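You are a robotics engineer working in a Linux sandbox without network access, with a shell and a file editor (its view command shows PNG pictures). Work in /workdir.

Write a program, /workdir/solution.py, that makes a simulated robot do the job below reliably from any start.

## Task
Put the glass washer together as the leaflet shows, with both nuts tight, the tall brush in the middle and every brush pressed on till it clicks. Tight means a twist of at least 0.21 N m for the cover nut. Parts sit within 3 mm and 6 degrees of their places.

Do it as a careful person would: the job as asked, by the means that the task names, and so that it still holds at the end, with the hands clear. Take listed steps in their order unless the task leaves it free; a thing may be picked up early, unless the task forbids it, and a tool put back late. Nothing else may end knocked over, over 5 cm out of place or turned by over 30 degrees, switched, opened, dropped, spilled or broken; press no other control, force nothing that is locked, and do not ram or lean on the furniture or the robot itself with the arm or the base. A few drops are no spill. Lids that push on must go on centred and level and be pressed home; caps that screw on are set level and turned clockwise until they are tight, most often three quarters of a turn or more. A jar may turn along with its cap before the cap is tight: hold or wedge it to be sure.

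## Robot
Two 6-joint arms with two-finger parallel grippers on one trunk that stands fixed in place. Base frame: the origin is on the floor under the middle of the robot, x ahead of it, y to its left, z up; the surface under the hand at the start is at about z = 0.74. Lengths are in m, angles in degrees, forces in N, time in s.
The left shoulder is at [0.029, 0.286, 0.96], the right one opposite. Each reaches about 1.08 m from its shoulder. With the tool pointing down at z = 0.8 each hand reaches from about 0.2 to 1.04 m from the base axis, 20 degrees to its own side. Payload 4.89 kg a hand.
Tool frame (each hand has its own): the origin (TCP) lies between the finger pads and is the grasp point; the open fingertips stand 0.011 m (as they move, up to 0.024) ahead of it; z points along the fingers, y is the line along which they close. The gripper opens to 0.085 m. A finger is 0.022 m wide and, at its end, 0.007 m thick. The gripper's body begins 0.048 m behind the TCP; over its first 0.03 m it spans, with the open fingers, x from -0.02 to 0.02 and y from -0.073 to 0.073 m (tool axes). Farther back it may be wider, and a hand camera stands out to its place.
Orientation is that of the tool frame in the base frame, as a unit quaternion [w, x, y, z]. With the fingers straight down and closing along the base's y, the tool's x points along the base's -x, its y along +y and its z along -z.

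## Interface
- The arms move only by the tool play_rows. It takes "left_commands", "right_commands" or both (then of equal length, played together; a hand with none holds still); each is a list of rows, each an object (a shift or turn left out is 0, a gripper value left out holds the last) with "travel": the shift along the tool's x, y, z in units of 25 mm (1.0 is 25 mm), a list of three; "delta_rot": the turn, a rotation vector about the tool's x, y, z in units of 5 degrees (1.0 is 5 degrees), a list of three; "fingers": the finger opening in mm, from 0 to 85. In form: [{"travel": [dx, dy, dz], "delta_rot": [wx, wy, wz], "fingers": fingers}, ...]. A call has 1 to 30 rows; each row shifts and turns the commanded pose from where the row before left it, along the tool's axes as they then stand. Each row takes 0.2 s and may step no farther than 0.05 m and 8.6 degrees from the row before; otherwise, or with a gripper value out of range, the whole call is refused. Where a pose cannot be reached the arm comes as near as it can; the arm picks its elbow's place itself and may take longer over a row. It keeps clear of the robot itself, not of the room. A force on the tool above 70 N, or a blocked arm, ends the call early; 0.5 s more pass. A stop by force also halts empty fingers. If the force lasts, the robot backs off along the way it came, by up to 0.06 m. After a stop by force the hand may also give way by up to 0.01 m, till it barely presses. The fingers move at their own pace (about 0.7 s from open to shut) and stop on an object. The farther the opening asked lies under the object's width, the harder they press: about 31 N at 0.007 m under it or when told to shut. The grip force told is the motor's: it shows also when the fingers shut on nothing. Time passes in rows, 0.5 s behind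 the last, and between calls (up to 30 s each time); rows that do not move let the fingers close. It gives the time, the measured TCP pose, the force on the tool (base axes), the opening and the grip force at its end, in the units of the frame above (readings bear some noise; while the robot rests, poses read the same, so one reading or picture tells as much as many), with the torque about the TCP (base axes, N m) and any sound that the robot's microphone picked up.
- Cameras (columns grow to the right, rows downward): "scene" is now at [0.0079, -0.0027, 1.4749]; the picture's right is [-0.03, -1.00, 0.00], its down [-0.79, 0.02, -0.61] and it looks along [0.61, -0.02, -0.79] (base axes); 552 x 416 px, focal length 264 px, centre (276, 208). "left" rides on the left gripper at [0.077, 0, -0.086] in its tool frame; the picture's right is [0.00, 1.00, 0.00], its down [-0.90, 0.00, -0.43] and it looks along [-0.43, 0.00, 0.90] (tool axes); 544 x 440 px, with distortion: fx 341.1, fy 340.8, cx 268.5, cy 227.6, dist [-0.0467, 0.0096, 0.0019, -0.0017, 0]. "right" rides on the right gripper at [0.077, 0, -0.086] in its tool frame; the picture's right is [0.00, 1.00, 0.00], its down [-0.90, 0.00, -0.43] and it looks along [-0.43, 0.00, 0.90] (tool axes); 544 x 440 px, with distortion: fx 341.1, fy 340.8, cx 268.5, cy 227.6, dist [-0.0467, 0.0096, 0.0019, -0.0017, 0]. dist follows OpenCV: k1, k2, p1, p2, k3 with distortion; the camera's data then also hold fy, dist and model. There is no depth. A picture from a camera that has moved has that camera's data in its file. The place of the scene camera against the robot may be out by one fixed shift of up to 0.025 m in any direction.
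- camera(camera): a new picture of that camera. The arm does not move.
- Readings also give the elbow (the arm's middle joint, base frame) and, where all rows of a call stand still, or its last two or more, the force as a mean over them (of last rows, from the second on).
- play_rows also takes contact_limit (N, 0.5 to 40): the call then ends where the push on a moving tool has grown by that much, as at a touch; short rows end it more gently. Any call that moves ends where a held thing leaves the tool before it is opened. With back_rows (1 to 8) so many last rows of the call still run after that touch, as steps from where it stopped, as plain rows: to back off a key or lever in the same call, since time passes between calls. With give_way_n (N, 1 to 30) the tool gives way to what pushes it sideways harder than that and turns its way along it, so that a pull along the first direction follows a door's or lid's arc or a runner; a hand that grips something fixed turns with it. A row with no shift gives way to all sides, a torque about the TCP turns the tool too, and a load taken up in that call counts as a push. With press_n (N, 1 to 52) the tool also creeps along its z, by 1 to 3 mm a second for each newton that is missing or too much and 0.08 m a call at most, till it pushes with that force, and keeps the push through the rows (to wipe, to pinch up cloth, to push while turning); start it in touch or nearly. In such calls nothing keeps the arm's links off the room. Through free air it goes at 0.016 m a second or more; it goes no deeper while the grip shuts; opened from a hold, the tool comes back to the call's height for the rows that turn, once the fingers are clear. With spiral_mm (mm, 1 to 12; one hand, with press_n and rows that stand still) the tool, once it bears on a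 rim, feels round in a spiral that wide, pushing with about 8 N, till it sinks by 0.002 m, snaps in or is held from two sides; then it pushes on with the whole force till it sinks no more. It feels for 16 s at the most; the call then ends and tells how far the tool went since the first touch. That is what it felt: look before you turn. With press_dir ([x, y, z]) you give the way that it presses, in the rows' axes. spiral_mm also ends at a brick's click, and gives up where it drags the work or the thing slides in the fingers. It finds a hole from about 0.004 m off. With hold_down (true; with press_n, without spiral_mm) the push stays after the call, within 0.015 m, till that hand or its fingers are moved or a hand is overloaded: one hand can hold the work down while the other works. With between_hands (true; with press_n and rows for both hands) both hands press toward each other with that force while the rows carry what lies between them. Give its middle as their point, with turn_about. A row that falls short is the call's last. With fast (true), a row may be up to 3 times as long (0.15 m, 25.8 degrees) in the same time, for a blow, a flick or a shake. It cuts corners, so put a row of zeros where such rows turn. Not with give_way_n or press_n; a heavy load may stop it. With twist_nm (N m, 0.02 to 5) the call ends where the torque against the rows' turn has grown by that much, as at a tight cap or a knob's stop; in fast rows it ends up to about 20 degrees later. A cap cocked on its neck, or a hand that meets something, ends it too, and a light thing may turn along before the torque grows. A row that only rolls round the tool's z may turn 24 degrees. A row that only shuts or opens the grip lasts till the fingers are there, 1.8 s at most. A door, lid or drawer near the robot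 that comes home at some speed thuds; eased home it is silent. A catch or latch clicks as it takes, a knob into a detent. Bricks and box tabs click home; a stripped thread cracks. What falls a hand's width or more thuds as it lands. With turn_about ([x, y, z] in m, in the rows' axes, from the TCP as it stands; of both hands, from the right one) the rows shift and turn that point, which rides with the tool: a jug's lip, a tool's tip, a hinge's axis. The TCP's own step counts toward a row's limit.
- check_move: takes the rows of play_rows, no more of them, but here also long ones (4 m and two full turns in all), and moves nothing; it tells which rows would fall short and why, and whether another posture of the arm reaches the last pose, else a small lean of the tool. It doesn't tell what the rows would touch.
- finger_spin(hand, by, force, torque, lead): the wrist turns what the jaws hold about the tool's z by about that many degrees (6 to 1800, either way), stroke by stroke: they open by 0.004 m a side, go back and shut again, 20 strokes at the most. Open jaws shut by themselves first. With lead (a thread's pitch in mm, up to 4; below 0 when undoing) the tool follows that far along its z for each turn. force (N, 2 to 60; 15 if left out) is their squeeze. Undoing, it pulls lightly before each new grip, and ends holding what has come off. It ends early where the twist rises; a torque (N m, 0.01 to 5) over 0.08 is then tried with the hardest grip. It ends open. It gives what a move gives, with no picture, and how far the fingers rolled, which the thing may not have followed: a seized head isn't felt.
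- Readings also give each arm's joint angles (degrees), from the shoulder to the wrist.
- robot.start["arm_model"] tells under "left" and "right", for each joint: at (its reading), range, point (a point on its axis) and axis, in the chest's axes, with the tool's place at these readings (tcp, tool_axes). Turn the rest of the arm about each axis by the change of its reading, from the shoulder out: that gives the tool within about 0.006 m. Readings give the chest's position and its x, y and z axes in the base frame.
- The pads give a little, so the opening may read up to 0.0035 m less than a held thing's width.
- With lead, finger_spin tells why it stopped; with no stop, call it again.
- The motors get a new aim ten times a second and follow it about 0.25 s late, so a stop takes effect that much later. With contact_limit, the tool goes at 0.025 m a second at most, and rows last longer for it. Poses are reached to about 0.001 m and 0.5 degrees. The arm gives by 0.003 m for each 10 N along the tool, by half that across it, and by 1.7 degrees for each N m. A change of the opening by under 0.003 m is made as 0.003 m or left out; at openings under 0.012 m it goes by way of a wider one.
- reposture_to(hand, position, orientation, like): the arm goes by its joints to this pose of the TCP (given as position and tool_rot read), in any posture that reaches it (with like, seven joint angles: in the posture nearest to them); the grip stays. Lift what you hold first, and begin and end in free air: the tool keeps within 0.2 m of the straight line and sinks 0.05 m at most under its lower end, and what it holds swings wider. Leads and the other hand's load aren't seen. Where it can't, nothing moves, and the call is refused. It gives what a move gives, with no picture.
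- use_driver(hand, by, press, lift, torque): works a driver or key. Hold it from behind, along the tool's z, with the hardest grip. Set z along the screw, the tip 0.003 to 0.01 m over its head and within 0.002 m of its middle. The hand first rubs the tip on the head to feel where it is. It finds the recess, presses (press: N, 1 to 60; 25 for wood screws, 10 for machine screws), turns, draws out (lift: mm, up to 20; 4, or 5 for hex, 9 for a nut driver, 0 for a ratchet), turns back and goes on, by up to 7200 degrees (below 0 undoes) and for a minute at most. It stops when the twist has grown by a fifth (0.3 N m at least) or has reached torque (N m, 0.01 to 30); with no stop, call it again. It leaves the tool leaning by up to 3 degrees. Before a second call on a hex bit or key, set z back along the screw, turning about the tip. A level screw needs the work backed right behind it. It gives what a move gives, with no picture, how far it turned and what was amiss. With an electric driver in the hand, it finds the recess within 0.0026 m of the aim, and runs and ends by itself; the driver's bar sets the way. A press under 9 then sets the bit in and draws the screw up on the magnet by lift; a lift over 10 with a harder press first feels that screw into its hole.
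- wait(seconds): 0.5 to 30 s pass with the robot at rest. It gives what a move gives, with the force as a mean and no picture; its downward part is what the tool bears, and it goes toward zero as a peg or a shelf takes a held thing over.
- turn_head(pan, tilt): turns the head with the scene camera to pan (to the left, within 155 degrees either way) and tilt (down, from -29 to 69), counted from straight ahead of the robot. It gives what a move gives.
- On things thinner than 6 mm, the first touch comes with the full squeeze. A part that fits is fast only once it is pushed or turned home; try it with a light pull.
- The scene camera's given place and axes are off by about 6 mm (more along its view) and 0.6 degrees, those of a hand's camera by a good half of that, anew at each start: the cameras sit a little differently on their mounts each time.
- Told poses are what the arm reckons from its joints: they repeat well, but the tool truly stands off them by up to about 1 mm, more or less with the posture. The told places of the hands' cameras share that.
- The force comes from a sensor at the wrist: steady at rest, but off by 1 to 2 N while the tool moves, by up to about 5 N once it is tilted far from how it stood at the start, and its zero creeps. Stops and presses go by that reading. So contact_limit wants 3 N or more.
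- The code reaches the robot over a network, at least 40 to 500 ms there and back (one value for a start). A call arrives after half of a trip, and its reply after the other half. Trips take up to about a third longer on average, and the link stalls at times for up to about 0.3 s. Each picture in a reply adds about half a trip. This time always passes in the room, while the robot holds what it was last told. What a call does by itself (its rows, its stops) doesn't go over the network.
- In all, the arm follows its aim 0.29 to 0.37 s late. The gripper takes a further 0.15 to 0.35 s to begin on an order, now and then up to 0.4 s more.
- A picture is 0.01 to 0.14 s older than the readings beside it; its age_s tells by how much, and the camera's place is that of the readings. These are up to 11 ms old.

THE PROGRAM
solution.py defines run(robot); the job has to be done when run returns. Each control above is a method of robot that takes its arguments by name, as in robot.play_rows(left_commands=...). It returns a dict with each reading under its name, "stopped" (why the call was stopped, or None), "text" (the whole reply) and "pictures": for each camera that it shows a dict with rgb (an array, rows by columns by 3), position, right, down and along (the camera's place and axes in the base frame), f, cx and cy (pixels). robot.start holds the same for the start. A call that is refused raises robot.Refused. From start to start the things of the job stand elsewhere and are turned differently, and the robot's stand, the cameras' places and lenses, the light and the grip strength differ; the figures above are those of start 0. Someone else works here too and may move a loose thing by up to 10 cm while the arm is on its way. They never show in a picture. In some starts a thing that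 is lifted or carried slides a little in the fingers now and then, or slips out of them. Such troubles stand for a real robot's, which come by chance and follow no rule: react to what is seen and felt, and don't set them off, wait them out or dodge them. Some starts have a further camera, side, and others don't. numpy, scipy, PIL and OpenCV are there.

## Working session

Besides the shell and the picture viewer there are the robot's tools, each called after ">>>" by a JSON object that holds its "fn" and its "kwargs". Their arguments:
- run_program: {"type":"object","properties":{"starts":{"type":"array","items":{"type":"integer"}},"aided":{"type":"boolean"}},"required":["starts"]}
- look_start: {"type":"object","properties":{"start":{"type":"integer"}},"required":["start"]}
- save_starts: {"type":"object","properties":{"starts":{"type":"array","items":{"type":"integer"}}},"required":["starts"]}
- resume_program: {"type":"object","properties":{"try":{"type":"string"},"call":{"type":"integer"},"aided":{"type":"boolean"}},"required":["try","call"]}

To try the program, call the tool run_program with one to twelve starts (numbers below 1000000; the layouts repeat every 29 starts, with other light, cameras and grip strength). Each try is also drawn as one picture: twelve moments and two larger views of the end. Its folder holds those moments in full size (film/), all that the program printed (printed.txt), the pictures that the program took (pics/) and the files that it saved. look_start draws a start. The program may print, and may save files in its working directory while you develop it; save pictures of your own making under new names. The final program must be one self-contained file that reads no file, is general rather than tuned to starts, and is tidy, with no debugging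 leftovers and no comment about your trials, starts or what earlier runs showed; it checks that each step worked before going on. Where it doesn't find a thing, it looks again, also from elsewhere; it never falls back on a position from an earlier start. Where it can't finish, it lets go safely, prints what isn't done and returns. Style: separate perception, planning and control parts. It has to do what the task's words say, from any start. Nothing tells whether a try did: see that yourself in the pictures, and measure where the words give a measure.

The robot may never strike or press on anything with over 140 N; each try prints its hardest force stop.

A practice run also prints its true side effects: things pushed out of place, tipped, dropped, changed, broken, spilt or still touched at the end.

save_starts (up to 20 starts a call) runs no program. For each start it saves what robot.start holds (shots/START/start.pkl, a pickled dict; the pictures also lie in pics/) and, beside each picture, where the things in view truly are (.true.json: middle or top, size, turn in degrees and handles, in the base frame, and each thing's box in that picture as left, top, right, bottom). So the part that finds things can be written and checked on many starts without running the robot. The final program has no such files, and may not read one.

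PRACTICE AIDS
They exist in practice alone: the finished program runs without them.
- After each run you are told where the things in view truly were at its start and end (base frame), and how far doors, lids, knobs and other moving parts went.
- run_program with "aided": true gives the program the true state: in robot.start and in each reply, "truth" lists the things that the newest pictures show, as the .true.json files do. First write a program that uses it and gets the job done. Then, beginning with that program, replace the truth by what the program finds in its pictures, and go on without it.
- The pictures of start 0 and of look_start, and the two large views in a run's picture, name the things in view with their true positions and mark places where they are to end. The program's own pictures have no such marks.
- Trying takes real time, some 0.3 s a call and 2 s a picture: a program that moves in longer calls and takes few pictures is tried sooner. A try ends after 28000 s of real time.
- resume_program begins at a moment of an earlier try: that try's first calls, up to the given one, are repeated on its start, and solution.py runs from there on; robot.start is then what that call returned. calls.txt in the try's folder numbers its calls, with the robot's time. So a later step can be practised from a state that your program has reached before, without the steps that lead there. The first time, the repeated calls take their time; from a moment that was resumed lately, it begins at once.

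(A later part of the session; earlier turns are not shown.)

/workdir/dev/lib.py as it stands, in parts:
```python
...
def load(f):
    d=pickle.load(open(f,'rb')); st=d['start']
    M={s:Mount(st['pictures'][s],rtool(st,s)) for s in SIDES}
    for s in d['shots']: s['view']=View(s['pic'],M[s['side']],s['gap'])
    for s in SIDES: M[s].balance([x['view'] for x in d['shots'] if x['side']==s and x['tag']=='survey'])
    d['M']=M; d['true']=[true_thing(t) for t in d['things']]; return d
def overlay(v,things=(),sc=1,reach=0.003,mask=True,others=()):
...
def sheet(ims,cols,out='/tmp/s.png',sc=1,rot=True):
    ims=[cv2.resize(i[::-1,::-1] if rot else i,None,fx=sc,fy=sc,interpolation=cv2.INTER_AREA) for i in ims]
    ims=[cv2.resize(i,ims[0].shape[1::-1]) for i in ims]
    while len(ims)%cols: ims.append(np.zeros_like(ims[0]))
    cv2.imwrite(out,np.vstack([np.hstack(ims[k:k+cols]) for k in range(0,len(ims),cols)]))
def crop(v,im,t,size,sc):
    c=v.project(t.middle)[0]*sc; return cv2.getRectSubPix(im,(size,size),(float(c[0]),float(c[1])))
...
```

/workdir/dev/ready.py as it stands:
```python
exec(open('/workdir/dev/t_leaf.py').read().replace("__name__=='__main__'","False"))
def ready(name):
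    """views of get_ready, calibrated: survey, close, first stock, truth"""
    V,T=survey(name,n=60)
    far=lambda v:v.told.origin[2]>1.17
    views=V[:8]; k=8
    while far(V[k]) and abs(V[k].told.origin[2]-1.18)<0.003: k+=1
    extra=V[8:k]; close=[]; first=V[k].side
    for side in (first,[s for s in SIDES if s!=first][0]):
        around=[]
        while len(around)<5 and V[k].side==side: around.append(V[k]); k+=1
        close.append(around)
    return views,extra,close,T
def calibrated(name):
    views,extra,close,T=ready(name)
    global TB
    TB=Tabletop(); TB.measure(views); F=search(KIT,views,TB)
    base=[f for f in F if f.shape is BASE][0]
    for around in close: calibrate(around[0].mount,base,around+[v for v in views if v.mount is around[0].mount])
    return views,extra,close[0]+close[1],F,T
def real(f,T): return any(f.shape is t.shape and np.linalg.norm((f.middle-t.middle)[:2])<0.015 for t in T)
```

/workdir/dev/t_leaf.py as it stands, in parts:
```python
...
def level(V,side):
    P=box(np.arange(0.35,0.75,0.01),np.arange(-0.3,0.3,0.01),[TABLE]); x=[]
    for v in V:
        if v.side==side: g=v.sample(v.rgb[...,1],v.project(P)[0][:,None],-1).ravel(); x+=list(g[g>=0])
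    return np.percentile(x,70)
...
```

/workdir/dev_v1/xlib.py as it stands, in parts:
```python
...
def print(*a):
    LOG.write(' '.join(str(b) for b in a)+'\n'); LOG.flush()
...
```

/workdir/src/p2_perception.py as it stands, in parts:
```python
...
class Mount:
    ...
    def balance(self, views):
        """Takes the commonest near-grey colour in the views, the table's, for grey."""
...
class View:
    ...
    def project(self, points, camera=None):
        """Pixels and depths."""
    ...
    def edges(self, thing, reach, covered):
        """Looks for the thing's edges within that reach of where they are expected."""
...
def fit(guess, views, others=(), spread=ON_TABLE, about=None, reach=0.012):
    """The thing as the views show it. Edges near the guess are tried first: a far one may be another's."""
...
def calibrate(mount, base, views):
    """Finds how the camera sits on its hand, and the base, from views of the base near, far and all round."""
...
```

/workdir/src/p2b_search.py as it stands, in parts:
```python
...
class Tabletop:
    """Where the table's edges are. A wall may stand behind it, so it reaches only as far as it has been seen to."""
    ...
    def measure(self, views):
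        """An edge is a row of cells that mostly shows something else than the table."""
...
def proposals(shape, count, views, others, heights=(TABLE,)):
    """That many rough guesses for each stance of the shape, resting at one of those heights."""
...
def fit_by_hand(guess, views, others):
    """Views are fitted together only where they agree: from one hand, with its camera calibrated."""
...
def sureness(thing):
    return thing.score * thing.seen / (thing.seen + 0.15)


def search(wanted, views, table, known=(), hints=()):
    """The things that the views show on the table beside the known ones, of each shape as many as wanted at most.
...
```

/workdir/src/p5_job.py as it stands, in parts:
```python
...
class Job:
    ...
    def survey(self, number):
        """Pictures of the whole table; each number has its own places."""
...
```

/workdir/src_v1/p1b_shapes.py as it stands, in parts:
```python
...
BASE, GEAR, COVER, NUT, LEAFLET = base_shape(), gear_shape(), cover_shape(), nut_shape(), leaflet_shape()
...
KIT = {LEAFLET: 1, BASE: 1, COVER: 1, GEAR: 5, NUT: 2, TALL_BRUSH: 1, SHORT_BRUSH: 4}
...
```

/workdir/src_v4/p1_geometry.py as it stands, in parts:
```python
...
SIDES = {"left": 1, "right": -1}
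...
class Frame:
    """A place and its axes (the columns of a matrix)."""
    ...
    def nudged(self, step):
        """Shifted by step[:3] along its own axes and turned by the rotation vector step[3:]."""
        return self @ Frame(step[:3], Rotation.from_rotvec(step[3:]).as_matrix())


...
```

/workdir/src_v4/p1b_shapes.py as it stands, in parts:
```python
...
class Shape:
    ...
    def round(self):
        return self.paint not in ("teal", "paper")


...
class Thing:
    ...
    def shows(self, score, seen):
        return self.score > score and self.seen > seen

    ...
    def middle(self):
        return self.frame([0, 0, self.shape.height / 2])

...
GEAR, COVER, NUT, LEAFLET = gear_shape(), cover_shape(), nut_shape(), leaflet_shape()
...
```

>>> {"fn": "run_program", "kwargs": {"starts": [186,171,159,160,161,162,164,165,166,167,168,169], "aided": false}}

```text
start 186: the program ran to its end; ended at 1319 s after 568 calls; force stops 0; side effects: none; picture: runs/041_start186/film.png
truly, at the start (base frame, m): glass washer base middle [0.538, -0.161, 0.767], turned 7.0 degrees; brush gear middle [0.28, 0.154, 0.769], turned -79.0 degrees; brush gear middle [0.282, 0.022, 0.769], turned 179.0 degrees; brush gear middle [0.747, -0.286, 0.769], turned -25.0 degrees; brush gear middle [0.563, -0.472, 0.769], turned 175.0 degrees; brush gear middle [0.366, -0.397, 0.769], turned -123.0 degrees; gear cover middle [0.479, 0.062, 0.753], turned -88.0 degrees; tall brush middle [0.551, -0.556, 0.766], turned 132.0 degrees; short brush middle [0.42, -0.554, 0.766], turned 160.0 degrees; short brush middle [0.492, -0.388, 0.766], turned 174.0 degrees; short brush middle [0.639, 0.215, 0.766], turned 79.0 degrees; short brush middle [0.379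, 0.274, 0.766], turned -137.0 degrees; cover nut middle [0.641, 0.019, 0.749], turned 130.0 degrees; cover nut middle [0.596, -0.332, 0.749], turned -14.0 degrees; leaflet middle [0.821, 0.001, 0.873], turned -98.0 degrees
truly, at the end (base frame, m): glass washer base middle [0.538, -0.161, 0.767], turned 7.0 degrees; brush gear middle [0.483, -0.117, 0.789], turned -73.0 degrees; brush gear middle [0.494, -0.215, 0.789], turned -172.0 degrees; brush gear middle [0.581, -0.105, 0.789], turned 176.0 degrees; brush gear middle [0.593, -0.204, 0.789], turned -141.0 degrees; gear cover middle [0.537, -0.16, 0.785], turned 7.0 degrees; tall brush middle [0.538, -0.16, 0.878], turned -89.0 degrees; short brush middle [0.483, -0.117, 0.858], turned -98.0 degrees; short brush middle [0.593, -0.204, 0.858], turned -105.0 degrees; short brush middle [0.494, -0.215, 0.858], turned 129.0 degrees; short brush middle [0.581, -0.105, 0.858], turned 119.0 degrees; cover nut middle [0.612, -0.152, 0.785], turned 39.0 degrees; cover nut middle [0.463, -0.17, 0.785], turned -100.0 degrees
Looking again because the right hand did not get there: stopped in row 7 (right hand): the held thing left the tool; the commanded pose is now the measured one.

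start 171: the program ran to its end; ended at 1167 s after 526 calls; force stops 0; side effects: none; picture: runs/041_start171/film.png
truly, at the start (base frame, m): glass washer base middle [0.534, -0.007, 0.767], turned -13.0 degrees; brush gear middle [0.534, 0.286, 0.769], turned 96.0 degrees; brush gear middle [0.527, 0.418, 0.769], turned -169.0 degrees; brush gear middle [0.818, -0.082, 0.769], turned -36.0 degrees; brush gear middle [0.562, -0.283, 0.769], turned 169.0 degrees; brush gear middle [0.568, -0.446, 0.769], turned 125.0 degrees; gear cover middle [0.765, 0.206, 0.753], turned -85.0 degrees; tall brush middle [0.693, -0.185, 0.766], turned 61.0 degrees; short brush middle [0.703, -0.433, 0.766], turned -151.0 degrees; short brush middle [0.857, -0.249, 0.766], turned 160.0 degrees; short brush middle [0.843, 0.401, 0.766], turned -92.0 degrees; short brush middle [0.699, 0.413, 0.766], turned -141.0 degrees; cover nut middle [0.851, 0.009, 0.749], turned 131.0 degrees; cover nut middle [0.769, 0.057, 0.749], turned -56.0 degrees
truly, at the end (base frame, m): glass washer base middle [0.534, -0.007, 0.767], turned -14.0 degrees; brush gear middle [0.571, -0.067, 0.789], turned 66.0 degrees; brush gear middle [0.534, -0.007, 0.789], turned -168.0 degrees; brush gear middle [0.474, -0.043, 0.789], turned 169.0 degrees; gear cover middle [0.535, -0.006, 0.785], turned -14.0 degrees; tall brush middle [0.534, -0.007, 0.878], turned -90.0 degrees; short brush middle [0.474, -0.043, 0.858], turned -89.0 degrees; short brush middle [0.571, -0.067, 0.858], turned -120.0 degrees; short brush middle [0.498, 0.054, 0.858], turned 60.0 degrees; short brush middle [0.594, 0.03, 0.858], turned 90.0 degrees; cover nut middle [0.461, 0.011, 0.785], turned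 164.0 degrees
Looking again because the gear is not where it was seen.

start 159: the program ran to its end; ended at 1555 s after 734 calls; force stops 0; side effects: none; picture: runs/041_start159/film.png
truly, at the start (base frame, m): glass washer base middle [0.488, 0.054, 0.767], turned 86.0 degrees; brush gear middle [0.549, 0.207, 0.769], turned -2.0 degrees; brush gear middle [0.535, 0.346, 0.769], turned 166.0 degrees; brush gear middle [0.684, -0.384, 0.769], turned -160.0 degrees; brush gear middle [0.733, 0.068, 0.769], turned -130.0 degrees; brush gear middle [0.4, -0.243, 0.769], turned -122.0 degrees; gear cover middle [0.726, 0.267, 0.753], turned -96.0 degrees; tall brush middle [0.802, -0.125, 0.766], turned -90.0 degrees; short brush middle [0.526, -0.357, 0.766], turned -59.0 degrees; short brush middle [0.601, -0.148, 0.766], turned -11.0 degrees; short brush middle [0.739, 0.438, 0.766], turned -99.0 degrees; short brush middle [0.56, 0.508, 0.766], turned -48.0 degrees; cover nut middle [0.633, 0.049, 0.749], turned -114.0 degrees; cover nut middle [0.728, -0.147, 0.749], turned -15.0 degrees
truly, at the end (base frame, m): glass washer base middle [0.488, 0.055, 0.767], turned 86.0 degrees; brush gear middle [0.487, 0.054, 0.789], turned -2.0 degrees; brush gear middle [0.435, 0.008, 0.789], turned -145.0 degrees; brush gear middle [0.534, 0.002, 0.789], turned -145.0 degrees; brush gear middle [0.541, 0.1, 0.789], turned -106.0 degrees; gear cover middle [0.488, 0.055, 0.785], turned -94.0 degrees; tall brush middle [0.487, 0.054, 0.878], turned -90.0 degrees; short brush middle [0.534, 0.002, 0.858], turned 69.0 degrees; short brush middle [0.541, 0.1, 0.858], turned -76.0 degrees; short brush middle [0.443, 0.107, 0.858], turned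 76.0 degrees; short brush middle [0.435, 0.008, 0.858], turned 105.0 degrees; cover nut middle [0.482, -0.02, 0.785], turned -136.0 degrees
Looking again because the gear is not where it was seen.
Looking again because the right hand did not get there: stopped in row 22 (right hand): the held thing left the tool; the commanded pose is now the measured one.
Looking again because the left hand did not get there: stopped in row 6 (left hand): the held thing left the tool; the commanded pose is now the measured one.
Looking again because the short brush does not sit in the fingers as it should.

start 160: the program ran to its end; ended at 919 s after 877 calls; force stops 0; side effects: none; picture: runs/041_start160/film.png
truly, at the start (base frame, m): glass washer base middle [0.46, 0.0, 0.767], turned -90.0 degrees; brush gear middle [0.587, -0.458, 0.769], turned 72.0 degrees; brush gear middle [0.55, -0.308, 0.769], turned 152.0 degrees; brush gear middle [0.663, -0.26, 0.769], turned -95.0 degrees; gear cover middle [0.567, 0.223, 0.753], turned -94.0 degrees; tall brush middle [0.402, -0.182, 0.818], turned -136.0 degrees; short brush middle [0.419, -0.335, 0.766], turned -170.0 degrees; short brush middle [0.518, -0.176, 0.766], turned -48.0 degrees; short brush middle [0.533, 0.448, 0.766], turned -76.0 degrees; short brush middle [0.362, 0.424, 0.766], turned -22.0 degrees; cover nut middle [0.618, 0.079, 0.749], turned 80.0 degrees; cover nut middle [0.673, -0.095, 0.749], turned -10.0 degrees; leaflet middle [0.789, 0.166, 0.873], turned -89.0 degrees
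truly, at the end (base frame, m): glass washer base middle [0.46, 0.0, 0.767], turned -90.0 degrees; brush gear middle [0.318, 0.173, 0.769], turned -171.0 degrees; brush gear middle [0.587, -0.458, 0.769], turned 72.0 degrees; brush gear middle [0.55, -0.308, 0.769], turned 152.0 degrees; brush gear middle [0.663, -0.26, 0.769], turned -95.0 degrees; gear cover middle [0.567, 0.223, 0.753], turned -94.0 degrees; tall brush middle [0.402, -0.182, 0.818], turned -136.0 degrees; short brush middle [0.419, -0.335, 0.766], turned -170.0 degrees; short brush middle [0.518, -0.176, 0.766], turned -48.0 degrees; cover nut middle [0.618, 0.079, 0.749], turned 80.0 degrees
Looking again because the base is not to be seen.
Looking again because the base is not to be seen.
Looking again because the base is not to be seen.
Looking again because the base is not to be seen.
Looking again because the base is not to be seen.
Looking again because the base is not to be seen.
Looking again because the base is not to be seen.
Gave up because the base is not to be seen. Not done: gear 1, gear 2, gear 3, gear 4, gear 5, the cover, nut 1, nut 2, the tall brush, short brush 1, short brush 2, short brush 3, short brush 4.

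start 161: the program ran to its end; ended at 1233 s after 471 calls; force stops 0; side effects: none; picture: runs/041_start161/film.png
truly, at the start (base frame, m): glass washer base middle [0.603, 0.001, 0.767], turned -6.0 degrees; brush gear middle [0.386, 0.023, 0.769], turned 160.0 degrees; brush gear middle [0.397, 0.309, 0.769], turned -12.0 degrees; brush gear middle [0.562, -0.163, 0.769], turned -177.0 degrees; brush gear middle [0.419, -0.102, 0.769], turned -177.0 degrees; gear cover middle [0.67, 0.225, 0.753], turned -87.0 degrees; tall brush middle [0.837, -0.18, 0.766], turned 8.0 degrees; short brush middle [0.66, -0.369, 0.766], turned -44.0 degrees; short brush middle [0.677, -0.165, 0.766], turned 36.0 degrees; short brush middle [0.679, 0.386, 0.766], turned -146.0 degrees; cover nut middle [0.788, -0.326, 0.749], turned -103.0 degrees; cover nut middle [0.751, 0.009, 0.749], turned -173.0 degrees; leaflet middle [0.901, 0.13, 0.873], turned -86.0 degrees
truly, at the end (base frame, m): glass washer base middle [0.602, 0.0, 0.767], turned -6.0 degrees; brush gear middle [0.558, 0.054, 0.789], turned 145.0 degrees; brush gear middle [0.646, -0.055, 0.789], turned -28.0 degrees; brush gear middle [0.547, -0.045, 0.789], turned -162.0 degrees; brush gear middle [0.656, 0.043, 0.789], turned -177.0 degrees; brush gear middle [0.602, 0.0, 0.789], turned 69.0 degrees; gear cover middle [0.601, -0.001, 0.785], turned -6.0 degrees; tall brush middle [0.602, 0.0, 0.878], turned -90.0 degrees; short brush middle [0.656, 0.043, 0.858], turned -75.0 degrees; short brush middle [0.646, -0.055, 0.858], turned -119.0 degrees; short brush middle [0.547, -0.045, 0.858], turned 105.0 degrees; short brush middle [0.558, 0.054, 0.858], turned 59.0 degrees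; cover nut middle [0.676, -0.008, 0.785], turned -66.0 degrees; cover nut middle [0.527, 0.008, 0.785], turned -142.0 degrees

start 162: the program ran to its end; ended at 1290 s after 517 calls; force stops 0; side effects: none; picture: runs/041_start162/film.png
truly, at the start (base frame, m): glass washer base middle [0.443, 0.225, 0.767], turned 104.0 degrees; brush gear middle [0.724, 0.093, 0.769], turned 72.0 degrees; brush gear middle [0.447, 0.458, 0.769], turned -149.0 degrees; brush gear middle [0.492, 0.015, 0.769], turned -138.0 degrees; brush gear middle [0.611, 0.086, 0.769], turned 92.0 degrees; brush gear middle [0.556, -0.286, 0.769], turned 93.0 degrees; gear cover middle [0.67, 0.275, 0.753], turned -87.0 degrees; tall brush middle [0.711, -0.296, 0.766], turned 150.0 degrees; short brush middle [0.424, -0.249, 0.766], turned 138.0 degrees; short brush middle [0.735, -0.103, 0.766], turned 155.0 degrees; short brush middle [0.648, 0.426, 0.766], turned -39.0 degrees; short brush middle [0.605, 0.556, 0.766], turned 16.0 degrees; cover nut middle [0.609, -0.122, 0.749], turned -54.0 degrees; cover nut middle [0.635, -0.185, 0.749], turned 83.0 degrees
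truly, at the end (base frame, m): glass washer base middle [0.442, 0.225, 0.767], turned 104.0 degrees; brush gear middle [0.503, 0.189, 0.789], turned 72.0 degrees; brush gear middle [0.382, 0.261, 0.789], turned -149.0 degrees; brush gear middle [0.407, 0.165, 0.789], turned 124.0 degrees; gear cover middle [0.442, 0.225, 0.785], turned -76.0 degrees; tall brush middle [0.442, 0.225, 0.878], turned -95.0 degrees; short brush middle [0.478, 0.285, 0.858], turned -59.0 degrees; short brush middle [0.407, 0.165, 0.858], turned -59.0 degrees; short brush middle [0.503, 0.189, 0.858], turned 91.0 degrees; short brush middle [0.382, 0.261, 0.858], turned 96.0 degrees; cover nut middle [0.46, 0.152, 0.785], turned -76.0 degrees; cover nut middle [0.424, 0.298, 0.785], turned 60.0 degrees
Looking again because the right hand did not get there: stopped in row 12 (right hand): the held thing left the tool; the commanded pose is now the measured one.

start 164: the program ran to its end; ended at 1164 s after 508 calls; force stops 0; side effects: none; picture: runs/041_start164/film.png
truly, at the start (base frame, m): glass washer base middle [0.416, -0.065, 0.767], turned -79.0 degrees; brush gear middle [0.325, 0.136, 0.769], turned -32.0 degrees; brush gear middle [0.482, 0.463, 0.769], turned 88.0 degrees; brush gear middle [0.589, -0.131, 0.769], turned 108.0 degrees; brush gear middle [0.565, -0.377, 0.769], turned -99.0 degrees; brush gear middle [0.34, -0.269, 0.769], turned 135.0 degrees; gear cover middle [0.538, 0.211, 0.753], turned -100.0 degrees; tall brush middle [0.704, -0.382, 0.766], turned 74.0 degrees; short brush middle [0.474, -0.309, 0.766], turned -98.0 degrees; short brush middle [0.722, -0.246, 0.766], turned 166.0 degrees; short brush middle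 [0.564, 0.371, 0.798], turned -103.0 degrees; short brush middle [0.349, 0.317, 0.766], turned -103.0 degrees; cover nut middle [0.574, -0.031, 0.749], turned 140.0 degrees; cover nut middle [0.672, -0.012, 0.749], turned -1.0 degrees; leaflet middle [0.826, 0.082, 0.873], turned -87.0 degrees
truly, at the end (base frame, m): glass washer base middle [0.415, -0.065, 0.767], turned -79.0 degrees; brush gear middle [0.357, -0.027, 0.789], turned 88.0 degrees; brush gear middle [0.474, -0.104, 0.789], turned -100.0 degrees; brush gear middle [0.376, -0.124, 0.789], turned 165.0 degrees; gear cover middle [0.416, -0.066, 0.785], turned -79.0 degrees; tall brush middle [0.415, -0.066, 0.878], turned -74.0 degrees; short brush middle [0.357, -0.027, 0.858], turned -94.0 degrees; short brush middle [0.454, -0.008, 0.858], turned -60.0 degrees; short brush middle [0.376, -0.124, 0.858], turned -73.0 degrees; short brush middle [0.474, -0.104, 0.858], turned 75.0 degrees; cover nut middle [0.43, -0.139, 0.785], turned 118.0 degrees; cover nut middle [0.4, 0.008, 0.785], turned -29.0 degrees
Looking again because the right hand did not get there: stopped in row 11 (right hand): the held thing left the tool; the commanded pose is now the measured one.

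start 165: the program ran to its end; ended at 1134 s after 489 calls; force stops 0; side effects: none; picture: runs/041_start165/film.png
truly, at the start (base frame, m): glass washer base middle [0.453, 0.042, 0.767], turned -16.0 degrees; brush gear middle [0.638, -0.149, 0.769], turned 44.0 degrees; brush gear middle [0.486, -0.146, 0.769], turned 64.0 degrees; gear cover middle [0.591, 0.284, 0.753], turned -173.0 degrees; tall brush middle [0.664, -0.435, 0.766], turned -33.0 degrees; short brush middle [0.49, -0.263, 0.766], turned 176.0 degrees; short brush middle [0.756, 0.438, 0.766], turned 175.0 degrees; cover nut middle [0.598, -0.292, 0.749], turned -33.0 degrees; cover nut middle [0.622, 0.034, 0.749], turned 68.0 degrees; leaflet middle [0.818, 0.114, 0.873], turned -86.0 degrees
truly, at the end (base frame, m): glass washer base middle [0.452, 0.042, 0.767], turned -16.0 degrees; brush gear middle [0.514, 0.076, 0.789], turned 104.0 degrees; brush gear middle [0.391, 0.008, 0.789], turned -173.0 degrees; brush gear middle [0.487, -0.02, 0.789], turned 13.0 degrees; brush gear middle [0.453, 0.042, 0.789], turned -148.0 degrees; gear cover middle [0.453, 0.042, 0.785], turned 164.0 degrees; tall brush middle [0.453, 0.042, 0.878], turned -91.0 degrees; short brush middle [0.418, 0.103, 0.858], turned -118.0 degrees; short brush middle [0.514, 0.076, 0.858], turned -91.0 degrees; short brush middle [0.487, -0.02, 0.858], turned 60.0 degrees; short brush middle [0.391, 0.008, 0.858], turned 89.0 degrees; cover nut middle [0.525, 0.021, 0.785], turned 6.0 degrees; cover nut middle [0.38, 0.062, 0.785], turned 102.0 degrees

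start 166: the program ran to its end; ended at 1154 s after 520 calls; force stops 0; side effects: none; picture: runs/041_start166/film.png
truly, at the start (base frame, m): glass washer base middle [0.398, 0.151, 0.767], turned 80.0 degrees; brush gear middle [0.404, 0.395, 0.769], turned -88.0 degrees; brush gear middle [0.616, 0.067, 0.769], turned 91.0 degrees; brush gear middle [0.793, -0.21, 0.769], turned 148.0 degrees; brush gear middle [0.547, -0.094, 0.769], turned 50.0 degrees; brush gear middle [0.376, -0.149, 0.769], turned 165.0 degrees; gear cover middle [0.625, 0.266, 0.753], turned -91.0 degrees; tall brush middle [0.651, -0.376, 0.766], turned 158.0 degrees; short brush middle [0.412, -0.379, 0.766], turned 69.0 degrees; short brush middle [0.543, -0.261, 0.766], turned 5.0 degrees; short brush middle [0.768, 0.419, 0.766], turned -92.0 degrees; short brush middle [0.527, 0.441, 0.766], turned -144.0 degrees; cover nut middle [0.639, -0.174, 0.749], turned -83.0 degrees; cover nut middle [0.691, -0.033, 0.749], turned -109.0 degrees; leaflet middle [0.835, 0.074, 0.873], turned -91.0 degrees
truly, at the end (base frame, m): glass washer base middle [0.398, 0.151, 0.767], turned 80.0 degrees; brush gear middle [0.398, 0.152, 0.789], turned -88.0 degrees; brush gear middle [0.455, 0.191, 0.789], turned 85.0 degrees; brush gear middle [0.437, 0.093, 0.789], turned 158.0 degrees; brush gear middle [0.34, 0.111, 0.789], turned 166.0 degrees; gear cover middle [0.397, 0.152, 0.785], turned -100.0 degrees; tall brush middle [0.398, 0.152, 0.878], turned -90.0 degrees; short brush middle [0.34, 0.111, 0.858], turned -69.0 degrees; short brush middle [0.358, 0.209, 0.858], turned -119.0 degrees; short brush middle [0.437, 0.093, 0.858], turned 59.0 degrees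; short brush middle [0.455, 0.191, 0.858], turned 108.0 degrees; cover nut middle [0.384, 0.078, 0.785], turned -104.0 degrees; cover nut middle [0.411, 0.225, 0.785], turned -131.0 degrees
Looking again because the gear is not where it was seen.

start 167: the program ran to its end; ended at 1259 s after 537 calls; force stops 0; side effects: none; picture: runs/041_start167/film.png
truly, at the start (base frame, m): glass washer base middle [0.477, 0.056, 0.767], turned 174.0 degrees; brush gear middle [0.402, 0.221, 0.769], turned 11.0 degrees; brush gear middle [0.394, 0.338, 0.769], turned 120.0 degrees; brush gear middle [0.615, -0.132, 0.769], turned 11.0 degrees; brush gear middle [0.345, -0.292, 0.769], turned -120.0 degrees; brush gear middle [0.512, -0.199, 0.769], turned 6.0 degrees; gear cover middle [0.62, 0.275, 0.753], turned -87.0 degrees; tall brush middle [0.388, -0.107, 0.766], turned -172.0 degrees; short brush middle [0.559, -0.441, 0.766], turned 29.0 degrees; short brush middle [0.638, -0.278, 0.766], turned -80.0 degrees; short brush middle [0.708, 0.439, 0.766], turned 73.0 degrees; short brush middle [0.517, 0.442, 0.766], turned 172.0 degrees; cover nut middle [0.507, -0.087, 0.749], turned 55.0 degrees; cover nut middle [0.632, 0.06, 0.749], turned 26.0 degrees; leaflet middle [0.842, 0.121, 0.873], turned -89.0 degrees
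truly, at the end (base frame, m): glass washer base middle [0.477, 0.056, 0.767], turned 174.0 degrees; brush gear middle [0.477, 0.056, 0.789], turned 12.0 degrees; brush gear middle [0.422, 0.012, 0.789], turned 135.0 degrees; brush gear middle [0.531, 0.1, 0.789], turned -105.0 degrees; brush gear middle [0.521, 0.001, 0.789], turned -25.0 degrees; gear cover middle [0.477, 0.056, 0.785], turned -6.0 degrees; tall brush middle [0.477, 0.056, 0.878], turned -82.0 degrees; short brush middle [0.531, 0.1, 0.858], turned -76.0 degrees; short brush middle [0.422, 0.012, 0.858], turned -80.0 degrees; short brush middle [0.433, 0.111, 0.858], turned 60.0 degrees; short brush middle [0.521, 0.001, 0.858], turned 161.0 degrees; cover nut middle [0.402, 0.064, 0.785], turned 47.0 degrees
Looking again because the left hand did not get there: stopped in row 7 (left hand): the held thing left the tool; the commanded pose is now the measured one.

start 168: the program ran to its end; ended at 1525 s after 583 calls; force stops 0; side effects: none; picture: runs/041_start168/film.png
truly, at the start (base frame, m): glass washer base middle [0.567, 0.059, 0.767], turned -93.0 degrees; brush gear middle [0.411, 0.157, 0.769], turned 98.0 degrees; brush gear middle [0.456, 0.287, 0.769], turned 128.0 degrees; brush gear middle [0.574, -0.109, 0.769], turned -57.0 degrees; brush gear middle [0.399, 0.003, 0.769], turned 171.0 degrees; brush gear middle [0.458, -0.19, 0.769], turned 48.0 degrees; gear cover middle [0.628, 0.32, 0.753], turned -92.0 degrees; tall brush middle [0.776, -0.27, 0.766], turned 146.0 degrees; short brush middle [0.444, -0.359, 0.766], turned 28.0 degrees; short brush middle [0.572, -0.29, 0.766], turned 100.0 degrees; short brush middle [0.663, 0.501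, 0.766], turned -125.0 degrees; short brush middle [0.379, 0.433, 0.766], turned -88.0 degrees; cover nut middle [0.736, 0.021, 0.749], turned 158.0 degrees; cover nut middle [0.857, -0.105, 0.749], turned -33.0 degrees; leaflet middle [0.91, 0.175, 0.873], turned -86.0 degrees
truly, at the end (base frame, m): glass washer base middle [0.566, 0.059, 0.767], turned -93.0 degrees; brush gear middle [0.566, 0.059, 0.789], turned 99.0 degrees; brush gear middle [0.619, 0.106, 0.789], turned -43.0 degrees; brush gear middle [0.514, 0.013, 0.789], turned -175.0 degrees; brush gear middle [0.613, 0.008, 0.789], turned 34.0 degrees; gear cover middle [0.566, 0.06, 0.785], turned -94.0 degrees; tall brush middle [0.566, 0.059, 0.878], turned -90.0 degrees; short brush middle [0.514, 0.013, 0.858], turned -75.0 degrees; short brush middle [0.52, 0.111, 0.858], turned -132.0 degrees; short brush middle [0.613, 0.008, 0.858], turned 59.0 degrees; short brush middle [0.619, 0.106, 0.858], turned 105.0 degrees; cover nut middle [0.562, -0.016, 0.785], turned 123.0 degrees
Looking again because the right hand did not get there: stopped in row 10 (right hand): the held thing left the tool; the commanded pose is now the measured one.
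Looking again because the short brush has swung round between the pads.

start 169: the program ran to its end; ended at 1300 s after 582 calls; force stops 0; side effects: none; picture: runs/041_start169/film.png
truly, at the start (base frame, m): glass washer base middle [0.49, 0.048, 0.767], turned -92.0 degrees; brush gear middle [0.366, 0.214, 0.769], turned -158.0 degrees; brush gear middle [0.333, 0.043, 0.769], turned -173.0 degrees; brush gear middle [0.764, -0.183, 0.769], turned -160.0 degrees; brush gear middle [0.694, -0.341, 0.769], turned -55.0 degrees; brush gear middle [0.393, -0.15, 0.769], turned 54.0 degrees; gear cover middle [0.608, 0.265, 0.753], turned -95.0 degrees; tall brush middle [0.565, -0.133, 0.766], turned 36.0 degrees; short brush middle [0.45, -0.351, 0.766], turned -70.0 degrees; short brush middle [0.562, -0.232, 0.766], turned -140.0 degrees; short brush middle [0.573, 0.464, 0.766], turned 10.0 degrees; short brush middle [0.392, 0.348, 0.766], turned -96.0 degrees; cover nut middle [0.676, 0.029, 0.749], turned -145.0 degrees; cover nut middle [0.619, 0.098, 0.749], turned -8.0 degrees; leaflet middle [0.856, 0.114, 0.873], turned -96.0 degrees
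truly, at the end (base frame, m): glass washer base middle [0.489, 0.048, 0.767], turned -92.0 degrees; brush gear middle [0.489, 0.049, 0.789], turned -159.0 degrees; brush gear middle [0.438, 0.001, 0.789], turned -158.0 degrees; brush gear middle [0.54, 0.096, 0.789], turned -43.0 degrees; brush gear middle [0.538, -0.003, 0.789], turned 39.0 degrees; gear cover middle [0.489, 0.048, 0.785], turned -92.0 degrees; tall brush middle [0.489, 0.049, 0.878], turned -90.0 degrees; short brush middle [0.442, 0.1, 0.858], turned -105.0 degrees; short brush middle [0.538, -0.003, 0.858], turned -100.0 degrees; short brush middle [0.54, 0.096, 0.858], turned 106.0 degrees; short brush middle [0.438, 0.001, 0.858], turned 106.0 degrees; cover nut middle [0.492, 0.123, 0.785], turned -167.0 degrees; cover nut middle [0.487, -0.026, 0.785], turned -30.0 degrees
Looking again because the gear is not where it was seen.
Looking again because the right hand did not get there: stopped in row 6 (right hand): the held thing left the tool; the commanded pose is now the measured one.
```

```bash
cd /workdir; cat > dev/t_160.py <<'EOF'
exec(open('/workdir/dev/ready.py').read())
V,T=survey('041_start160')
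for s in SIDES: print(s,[v for v in V if v.side==s][0].mount.white,level(V,s))
TB=Tabletop(); TB.measure(V); print(TB)
F=search(KIT,V,TB); print([(f.shape.name,round(sureness(f),2),real(f,T)) for f in F])
B=[t for t in T if t.shape is BASE][0]
g=fit_by_hand(B,V,[]); print('true base',g.score,g.seen,sureness(g))
for v in V:
    f=fit(B,[v]); print(v.side,round(f.score,2),round(f.seen,2))
print([(p.middle.round(2),round(float(p.score),2)) for p in proposals(BASE,11,V,[])])
ims=[overlay(v,[B]) for v in V]
sheet(ims,4,sc=0.75,rot=False)
EOF
python dev/t_160.py
```

```text
left [1.0276 1.     0.9756] 188.4751
right [1.0116 1.     1.    ] 162.66006
Tabletop(near=np.float64(0.2200000000000001), far=np.float64(0.9680000000000007), right=np.float64(-0.6499999999999998), left=np.float64(0.6540000000000014))
[('leaflet', np.float64(0.81), True), ('cover', np.float64(0.76), True), ('short brush', np.float64(0.88), True), ('tall brush', np.float64(0.86), True), ('short brush', np.float64(0.83), True), ('short brush', np.float64(0.77), True), ('short brush', np.float64(0.73), True), ('gear', np.float64(0.96), True), ('gear', np.float64(0.95), True), ('gear', np.float64(0.93), True), ('gear', np.float64(0.92), True), ('gear', np.float64(0.91), True), ('nut', np.float64(0.95), True), ('nut', np.float64(0.92), True)]
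true base 0.5664648493189761 3.209836175998288 0.5411750069139071
left 0.0 0.18
left 0.0 0
left 0.74 0.46
left 0.55 0.9
right 0.42 0.28
right 0.0 0
right 0.74 0.49
right 0.55 0.9
[(array([ 0.46, -0.01,  0.77]), 0.94), (array([0.57, 0.21, 0.77]), 0.85)]
```

View /tmp/s.png

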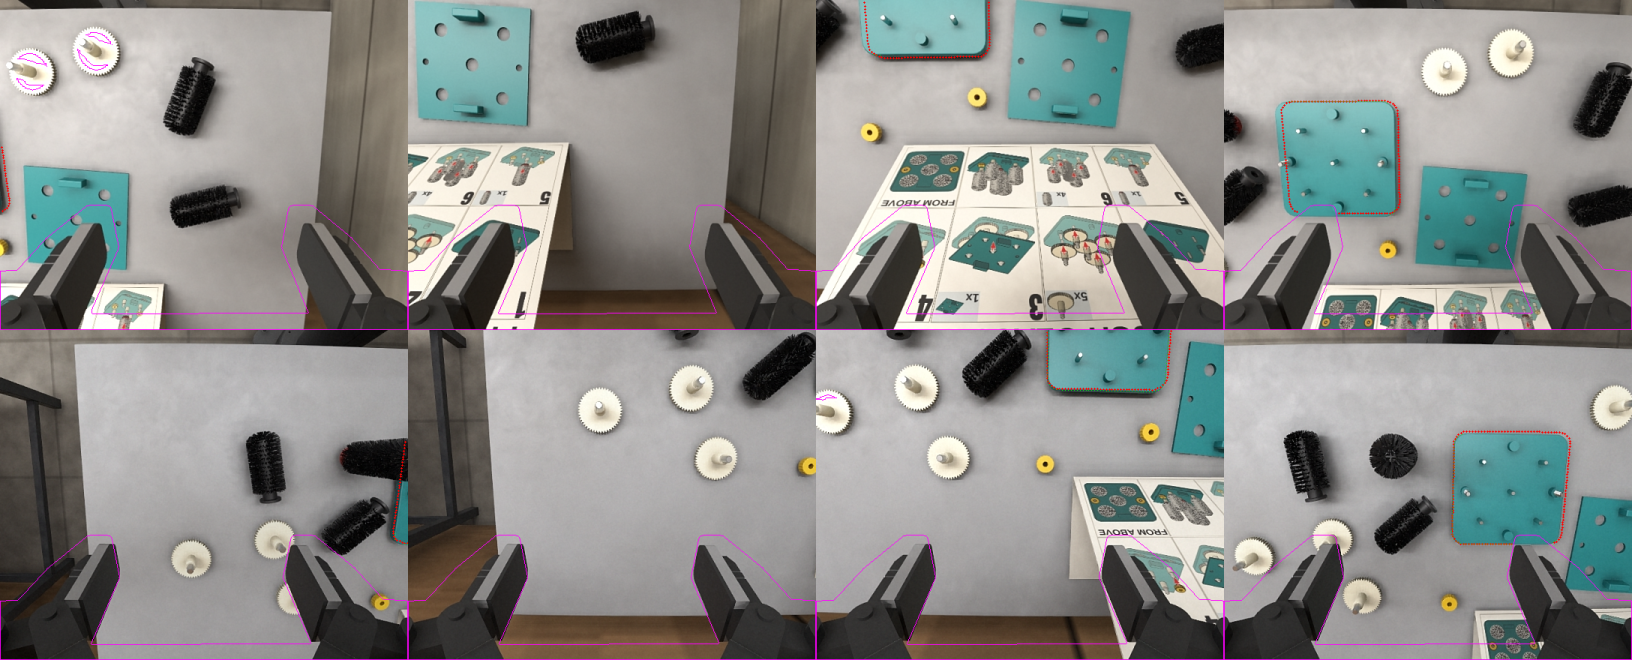

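```bash
cd /workdir; cat >> dev/t_160.py <<'EOF'
ims=[]
for k in (3,7):
    v=V[k]; f=fit(B,[v]); print(f.frame.origin-B.frame.origin,f.frame.yaw-B.frame.yaw)
    e=v.edges(f,0.003,v.hidden); print(e.found.mean(), np.round(np.sum((v.project(f.frame(e.points))[0]-e.pixels)*e.normals,axis=1)[::4],1))
    g=fit(B,[v],spread=(0.02,0.02,0.01,0,0,0.2)); print('free z',g.score,g.frame.origin-B.frame.origin)
    g=fit(B,[v],spread=(0.02,0.02,0.01,0.03,0.03,0.2)); print('free all',g.score,g.frame.origin-B.frame.origin,g.frame.tilt)
    ims.append(crop(v,overlay(v,[f],sc=4),f,800,4))
cv2.imwrite('/tmp/s.png',np.hstack(ims))
EOF
python dev/t_160.py | tail -12
```

```text
right 0.55 0.9
[(array([ 0.46, -0.01,  0.77]), 0.94), (array([0.57, 0.21, 0.77]), 0.85)]
[-0.0001 -0.0059  0.    ] -0.4507745303704098
0.5602836879432624 [-0.1  0.   0.   0.   0.   0.   0.   0.   0.   0.   0.   0.   0.   0.   0.   0.   0.   0.1 -0.1 -0.1 -0.   0.   0.1  0.1  0.  -0.1  0.2 -0.1 -0.  -0.1  0.1  0.1  0.
 -0.1 -0.1  0. ]
free z 0.9928571428571429 [ 0.0009 -0.0045  0.0111]
free all 0.9928571428571429 [ 0.0009 -0.0044  0.0115] 0.41635247312493306
[ 0.0033 -0.0002  0.    ] -0.538492935373327
0.6402877697841727 [ 0.   0.   0.   0.   0.   0.   0.   0.   0.   0.   0.   2.2  0.   2.2  0.   1.   0.2  0.3  0.3 -0.2 -0.3 -0.  -0.  -0.3 -0.   0.2 -0.  -0.1 -0.  -0.   0.1  0.2  0.2
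  0.2  0. ]
free z 0.9928571428571429 [ 0.003   0.0004 -0.008 ]
free all 0.9928571428571429 [ 0.0029  0.0003 -0.0075] 0.5754968879938244
```

View /tmp/s.png

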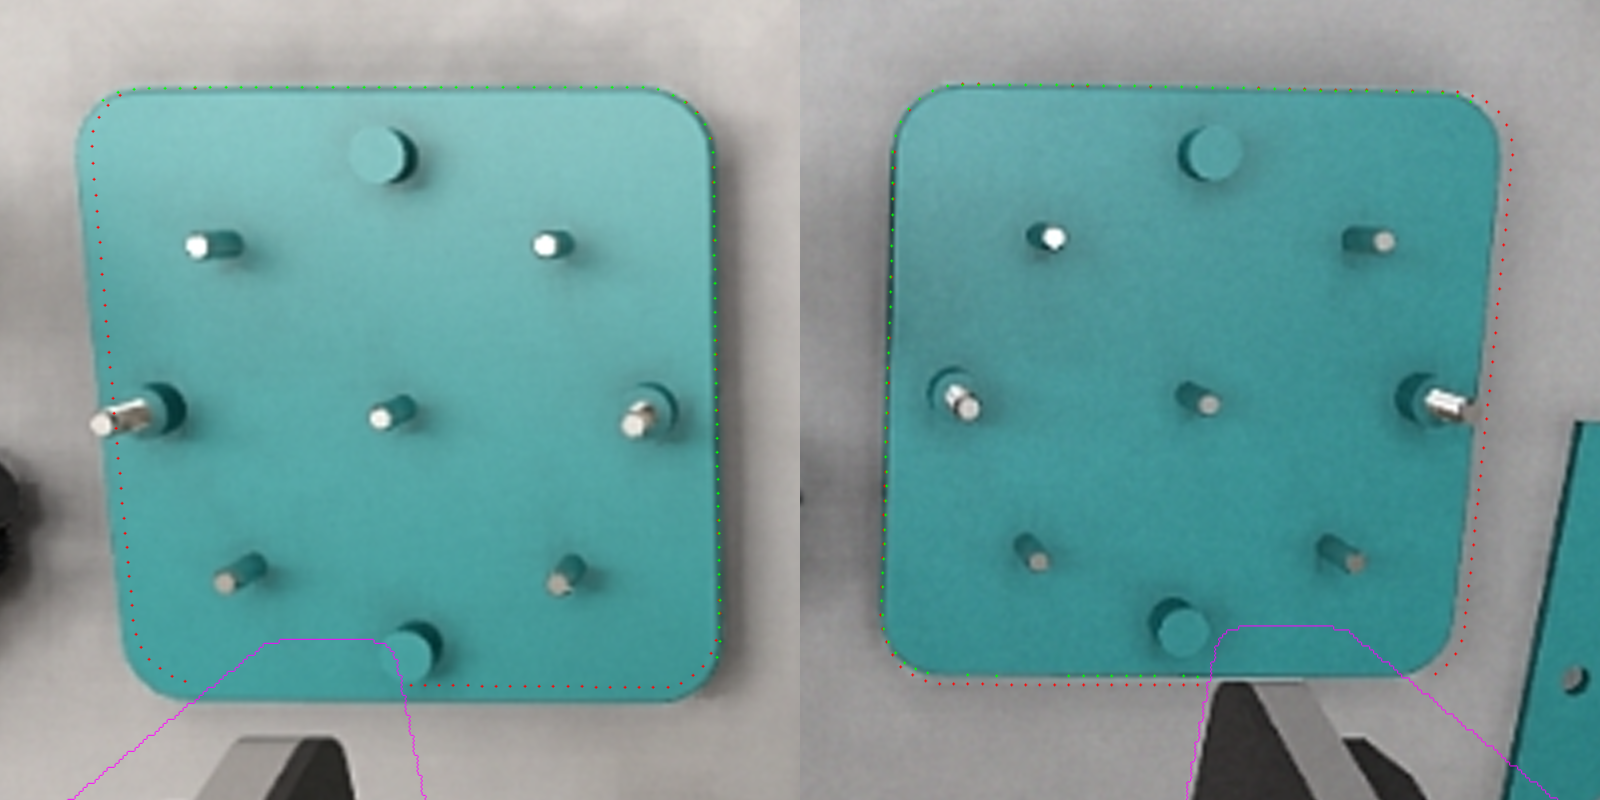

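```bash
cd /workdir; python - <<'EOF'
import pickle,numpy as np
np.set_printoptions(suppress=True,precision=2,linewidth=150)
E=[]
for f in ('dev/cands0.pkl','dev/cands1.pkl'):
    for n,d in pickle.load(open(f,'rb')).items():
        for s,e in d['errors'].items(): E.append(np.r_[e[:3]*1000,np.degrees(e[3:])])
E=np.array(E); print(len(E),'mean',E.mean(0),'sd',E.std(0),'min',E.min(0),'max',E.max(0))
print(np.sort(E[:,2]))
EOF
```

```text
96 mean [ 0.12 -0.57 -0.59 -0.09  0.03  0.  ] sd [2.55 2.07 4.48 0.24 0.25 0.26] min [ -7.04  -5.47 -10.23  -0.78  -0.51  -0.67] max [6.82 3.98 9.85 0.48 0.65 0.61]
[-10.23  -8.19  -8.16  -7.52  -7.26  -7.02  -7.02  -6.93  -6.85  -6.27  -6.2   -5.76  -5.44  -5.15  -5.04  -4.86  -4.86  -4.51  -4.49  -4.32  -4.32
  -4.24  -3.91  -3.78  -3.67  -3.6   -3.59  -3.53  -3.46  -3.45  -3.34  -3.26  -2.97  -2.96  -2.9   -2.77  -2.68  -2.65  -2.62  -2.41  -2.38  -2.23
  -2.06  -1.89  -1.73  -1.61  -1.57  -1.55  -1.3   -1.06  -0.86  -0.6   -0.26  -0.25  -0.1    0.22   0.65   0.7    0.72   0.74   0.78   1.49   1.57
   1.64   1.85   1.87   1.95   1.95   1.95   2.02   2.29   2.33   2.35   2.6    2.63   2.65   3.64   3.81   3.93   4.41   4.56   4.65   4.91   5.19
   5.41   5.55   5.59   5.8    6.02   6.44   7.22   7.65   7.86   8.8    9.16   9.85]
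```

```bash
cd /workdir; cat > dev/t_stress.py <<'EOF'
import sys
ARG=sys.argv[1:]
exec(open('/workdir/dev/ready.py').read())
D={**pickle.load(open('dev/cands0.pkl','rb')),**pickle.load(open('dev/cands1.pkl','rb'))}
rng=np.random.default_rng(int(ARG[0])); t0=time.time(); K=float(ARG[2])
def nudge(e): return Frame([0,0,0]).nudged(e)
while time.time()-t0<float(ARG[1]):
    name=list(D)[rng.integers(len(D))]
    views,extra,close,T=ready(name)
    G0=[Thing(SH[n],Frame(o,a)) for n,o,a,_,_ in D[name]['G']]
    new={}
    for s in SIDES:
        e=rng.normal(size=6)*[0.0023,0.0023,0,0.0044,0.0044,0.0044]*K; e[2]=rng.choice([-1,1])*rng.uniform(0.005,0.008)*K; new[s]=e
        d=nudge(D[name]['errors'][s])@nudge(e).inverse
        own=[v for v in views+close[0]+close[1] if v.side==s]
        own[0].mount.on_tool=own[0].mount.on_tool@d
        for v in own: v.told=v.told@d; vars(v).pop('hidden',None)
        own[0].mount.balance([v for v in views if v.side==s])
    TB=Tabletop(); TB.measure(views); F=search(KIT,views,TB)
    out=[name[-3:],'z',[round(new[s][2]*1000) for s in SIDES],'first',len(F),sum(real(f,G0) or f.shape is LEAFLET for f in F),'miss',[s.name for s in (KIT-Counter(f.shape for f in F)).elements()]]
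    base=[f for f in F if f.shape is BASE]
    if base:
        out+=['base %.2f'%sureness(base[0])]
        for around in close:
            m=around[0].mount; b=calibrate(m,base[0],around+[v for v in views if v.mount is m]); b=fit(b,around,reach=0.002)
            r=m.error-new[around[0].side]
            out+=['| %.2f%s %.1f %.1f %.2f'%(b.score,'' if b.shows(0.85,1.2) else ' FAIL',np.abs(r[:2]).max()*1000,r[2]*1000,np.degrees(np.abs(r[3:]).max()))]
        V=views+close[0]+close[1]; TB.measure(V)
        known=[f for f in F if f.shape is LEAFLET]; G=known+search(KIT-Counter(f.shape for f in known),V,TB,known,F)
        out+=['| second',len(G),sum(real(f,G0) or f.shape is LEAFLET for f in G),'least %.2f'%min(sureness(g) for g in G if g.shape is not LEAFLET)]
    print(*out,flush=True)
EOF
(OMP_NUM_THREADS=1 python dev/t_stress.py 1 240 2 > /tmp/a.txt 2>&1 &); OMP_NUM_THREADS=1 python dev/t_stress.py 2 240 1.5; sleep 25; cat /tmp/a.txt
```

```text
138 z [-8, 10] first 15 15 miss [] base 0.76 | 0.98 0.0 -0.0 0.01 | 0.93 0.0 0.0 0.00 | second 15 15 least 0.68
131 z [11, 8] first 13 11 miss ['washer', 'cover']
129 z [11, 10] first 15 15 miss [] base 0.74 | 0.98 0.0 -0.0 0.00 | 0.94 0.1 0.0 0.03 | second 15 15 least 0.78
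139 z [-9, 8] first 14 14 miss ['gear'] base 0.71 | 0.96 0.1 0.0 0.01 | 0.95 0.0 0.0 0.01 | second 15 15 least 0.74
144 z [10, 9] first 15 15 miss [] base 0.81 | 0.97 0.0 0.0 0.00 | 0.93 0.0 -0.0 0.00 | second 15 15 least 0.76
126 z [-9, -8] first 15 15 miss [] base 0.70 | 0.98 0.0 -0.0 0.00 | 0.93 0.0 0.0 0.01 | second 15 15 least 0.80
147 z [-9, 11] first 14 14 miss ['washer']
116 z [-8, 10] first 15 15 miss [] base 0.65 | 0.98 0.1 -0.0 0.01 | 0.98 0.0 0.0 0.01 | second 15 15 least 0.81
114 z [11, 12] first 15 15 miss [] base 0.68 | 0.98 0.1 -0.0 0.02 | 0.94 0.0 -0.0 0.00 | second 15 15 least 0.75
123 z [-12, 10] first 14 14 miss ['cover'] base 0.65 | 0.98 0.1 -0.0 0.02 | 0.95 0.0 -0.0 0.00 | second 15 15 least 0.77
120 z [12, -10] first 15 15 miss [] base 0.72 | 0.98 0.0 -0.0 0.00 | 0.95 0.0 0.0 0.01 | second 15 15 least 0.80
143 z [-11, 11] first 14 9 miss ['cover'] base 0.63 | 0.99 0.0 -0.0 0.01 | 0.95 0.0 -0.0 0.01 | second 15 15 least 0.79
153 z [8, 8] first 15 15 miss [] base 0.70 | 0.95 0.1 0.0 0.04 | 0.94 0.1 0.0 0.01 | second 15 15 least 0.79
127 z [12, -13] first 15 15 miss [] base 0.68 | 0.99 0.1 0.0 0.01 | 0.95 0.0 -0.0 0.00 | second 15 15 least 0.75
143 z [-16, -11] first 12 10 miss ['washer', 'cover', 'tall brush']
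131 z [10, 15] first 14 14 miss ['tall brush'] base 0.72 | 0.96 0.0 -0.0 0.00 | 0.93 0.0 0.0 0.00 | second 15 15 least 0.80
122 z [-10, -14] first 12 11 miss ['washer', 'cover', 'tall brush']
163 z [11, -15] first 14 13 miss ['nut'] base 0.69 | 0.98 0.1 0.0 0.01 | 0.93 0.0 0.0 0.00 | second 15 15 least 0.80
130 z [-15, -10] first 12 11 miss ['washer', 'cover', 'tall brush']
157 z [-13, 11] first 15 13 miss [] base 0.70 | 0.98 0.0 0.0 0.01 | 0.93 0.1 0.1 0.02 | second 15 15 least 0.62
124 z [-13, -13] first 12 10 miss ['washer', 'cover', 'tall brush']
116 z [-16, -10] first 14 13 miss ['cover'] base 0.63 | 0.98 0.0 -0.0 0.00 | 0.97 0.2 0.0 0.03 | second 15 15 least 0.78
122 z [13, 12] first 15 15 miss [] base 0.63 | 0.97 0.1 -0.0 0.02 | 0.96 0.0 0.0 0.01 | second 15 15 least 0.80
128 z [-12, 12] first 14 14 miss ['cover'] base 0.70 | 0.96 0.1 -0.0 0.01 | 0.95 0.2 0.0 0.04 | second 15 15 least 0.69
157 z [13, 14] first 14 6 miss ['tall brush'] base 0.76 | 0.98 0.1 0.0 0.01 | 0.94 0.6 0.0 0.12 | second 15 15 least 0.62
148 z [13, -14] first 15 14 miss [] base 0.66 | 0.95 0.0 -0.0 0.00 | 0.94 0.0 0.0 0.00 | second 15 15 least 0.82
136 z [-15, 11] first 12 12 miss ['washer', 'cover', 'short brush']
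```

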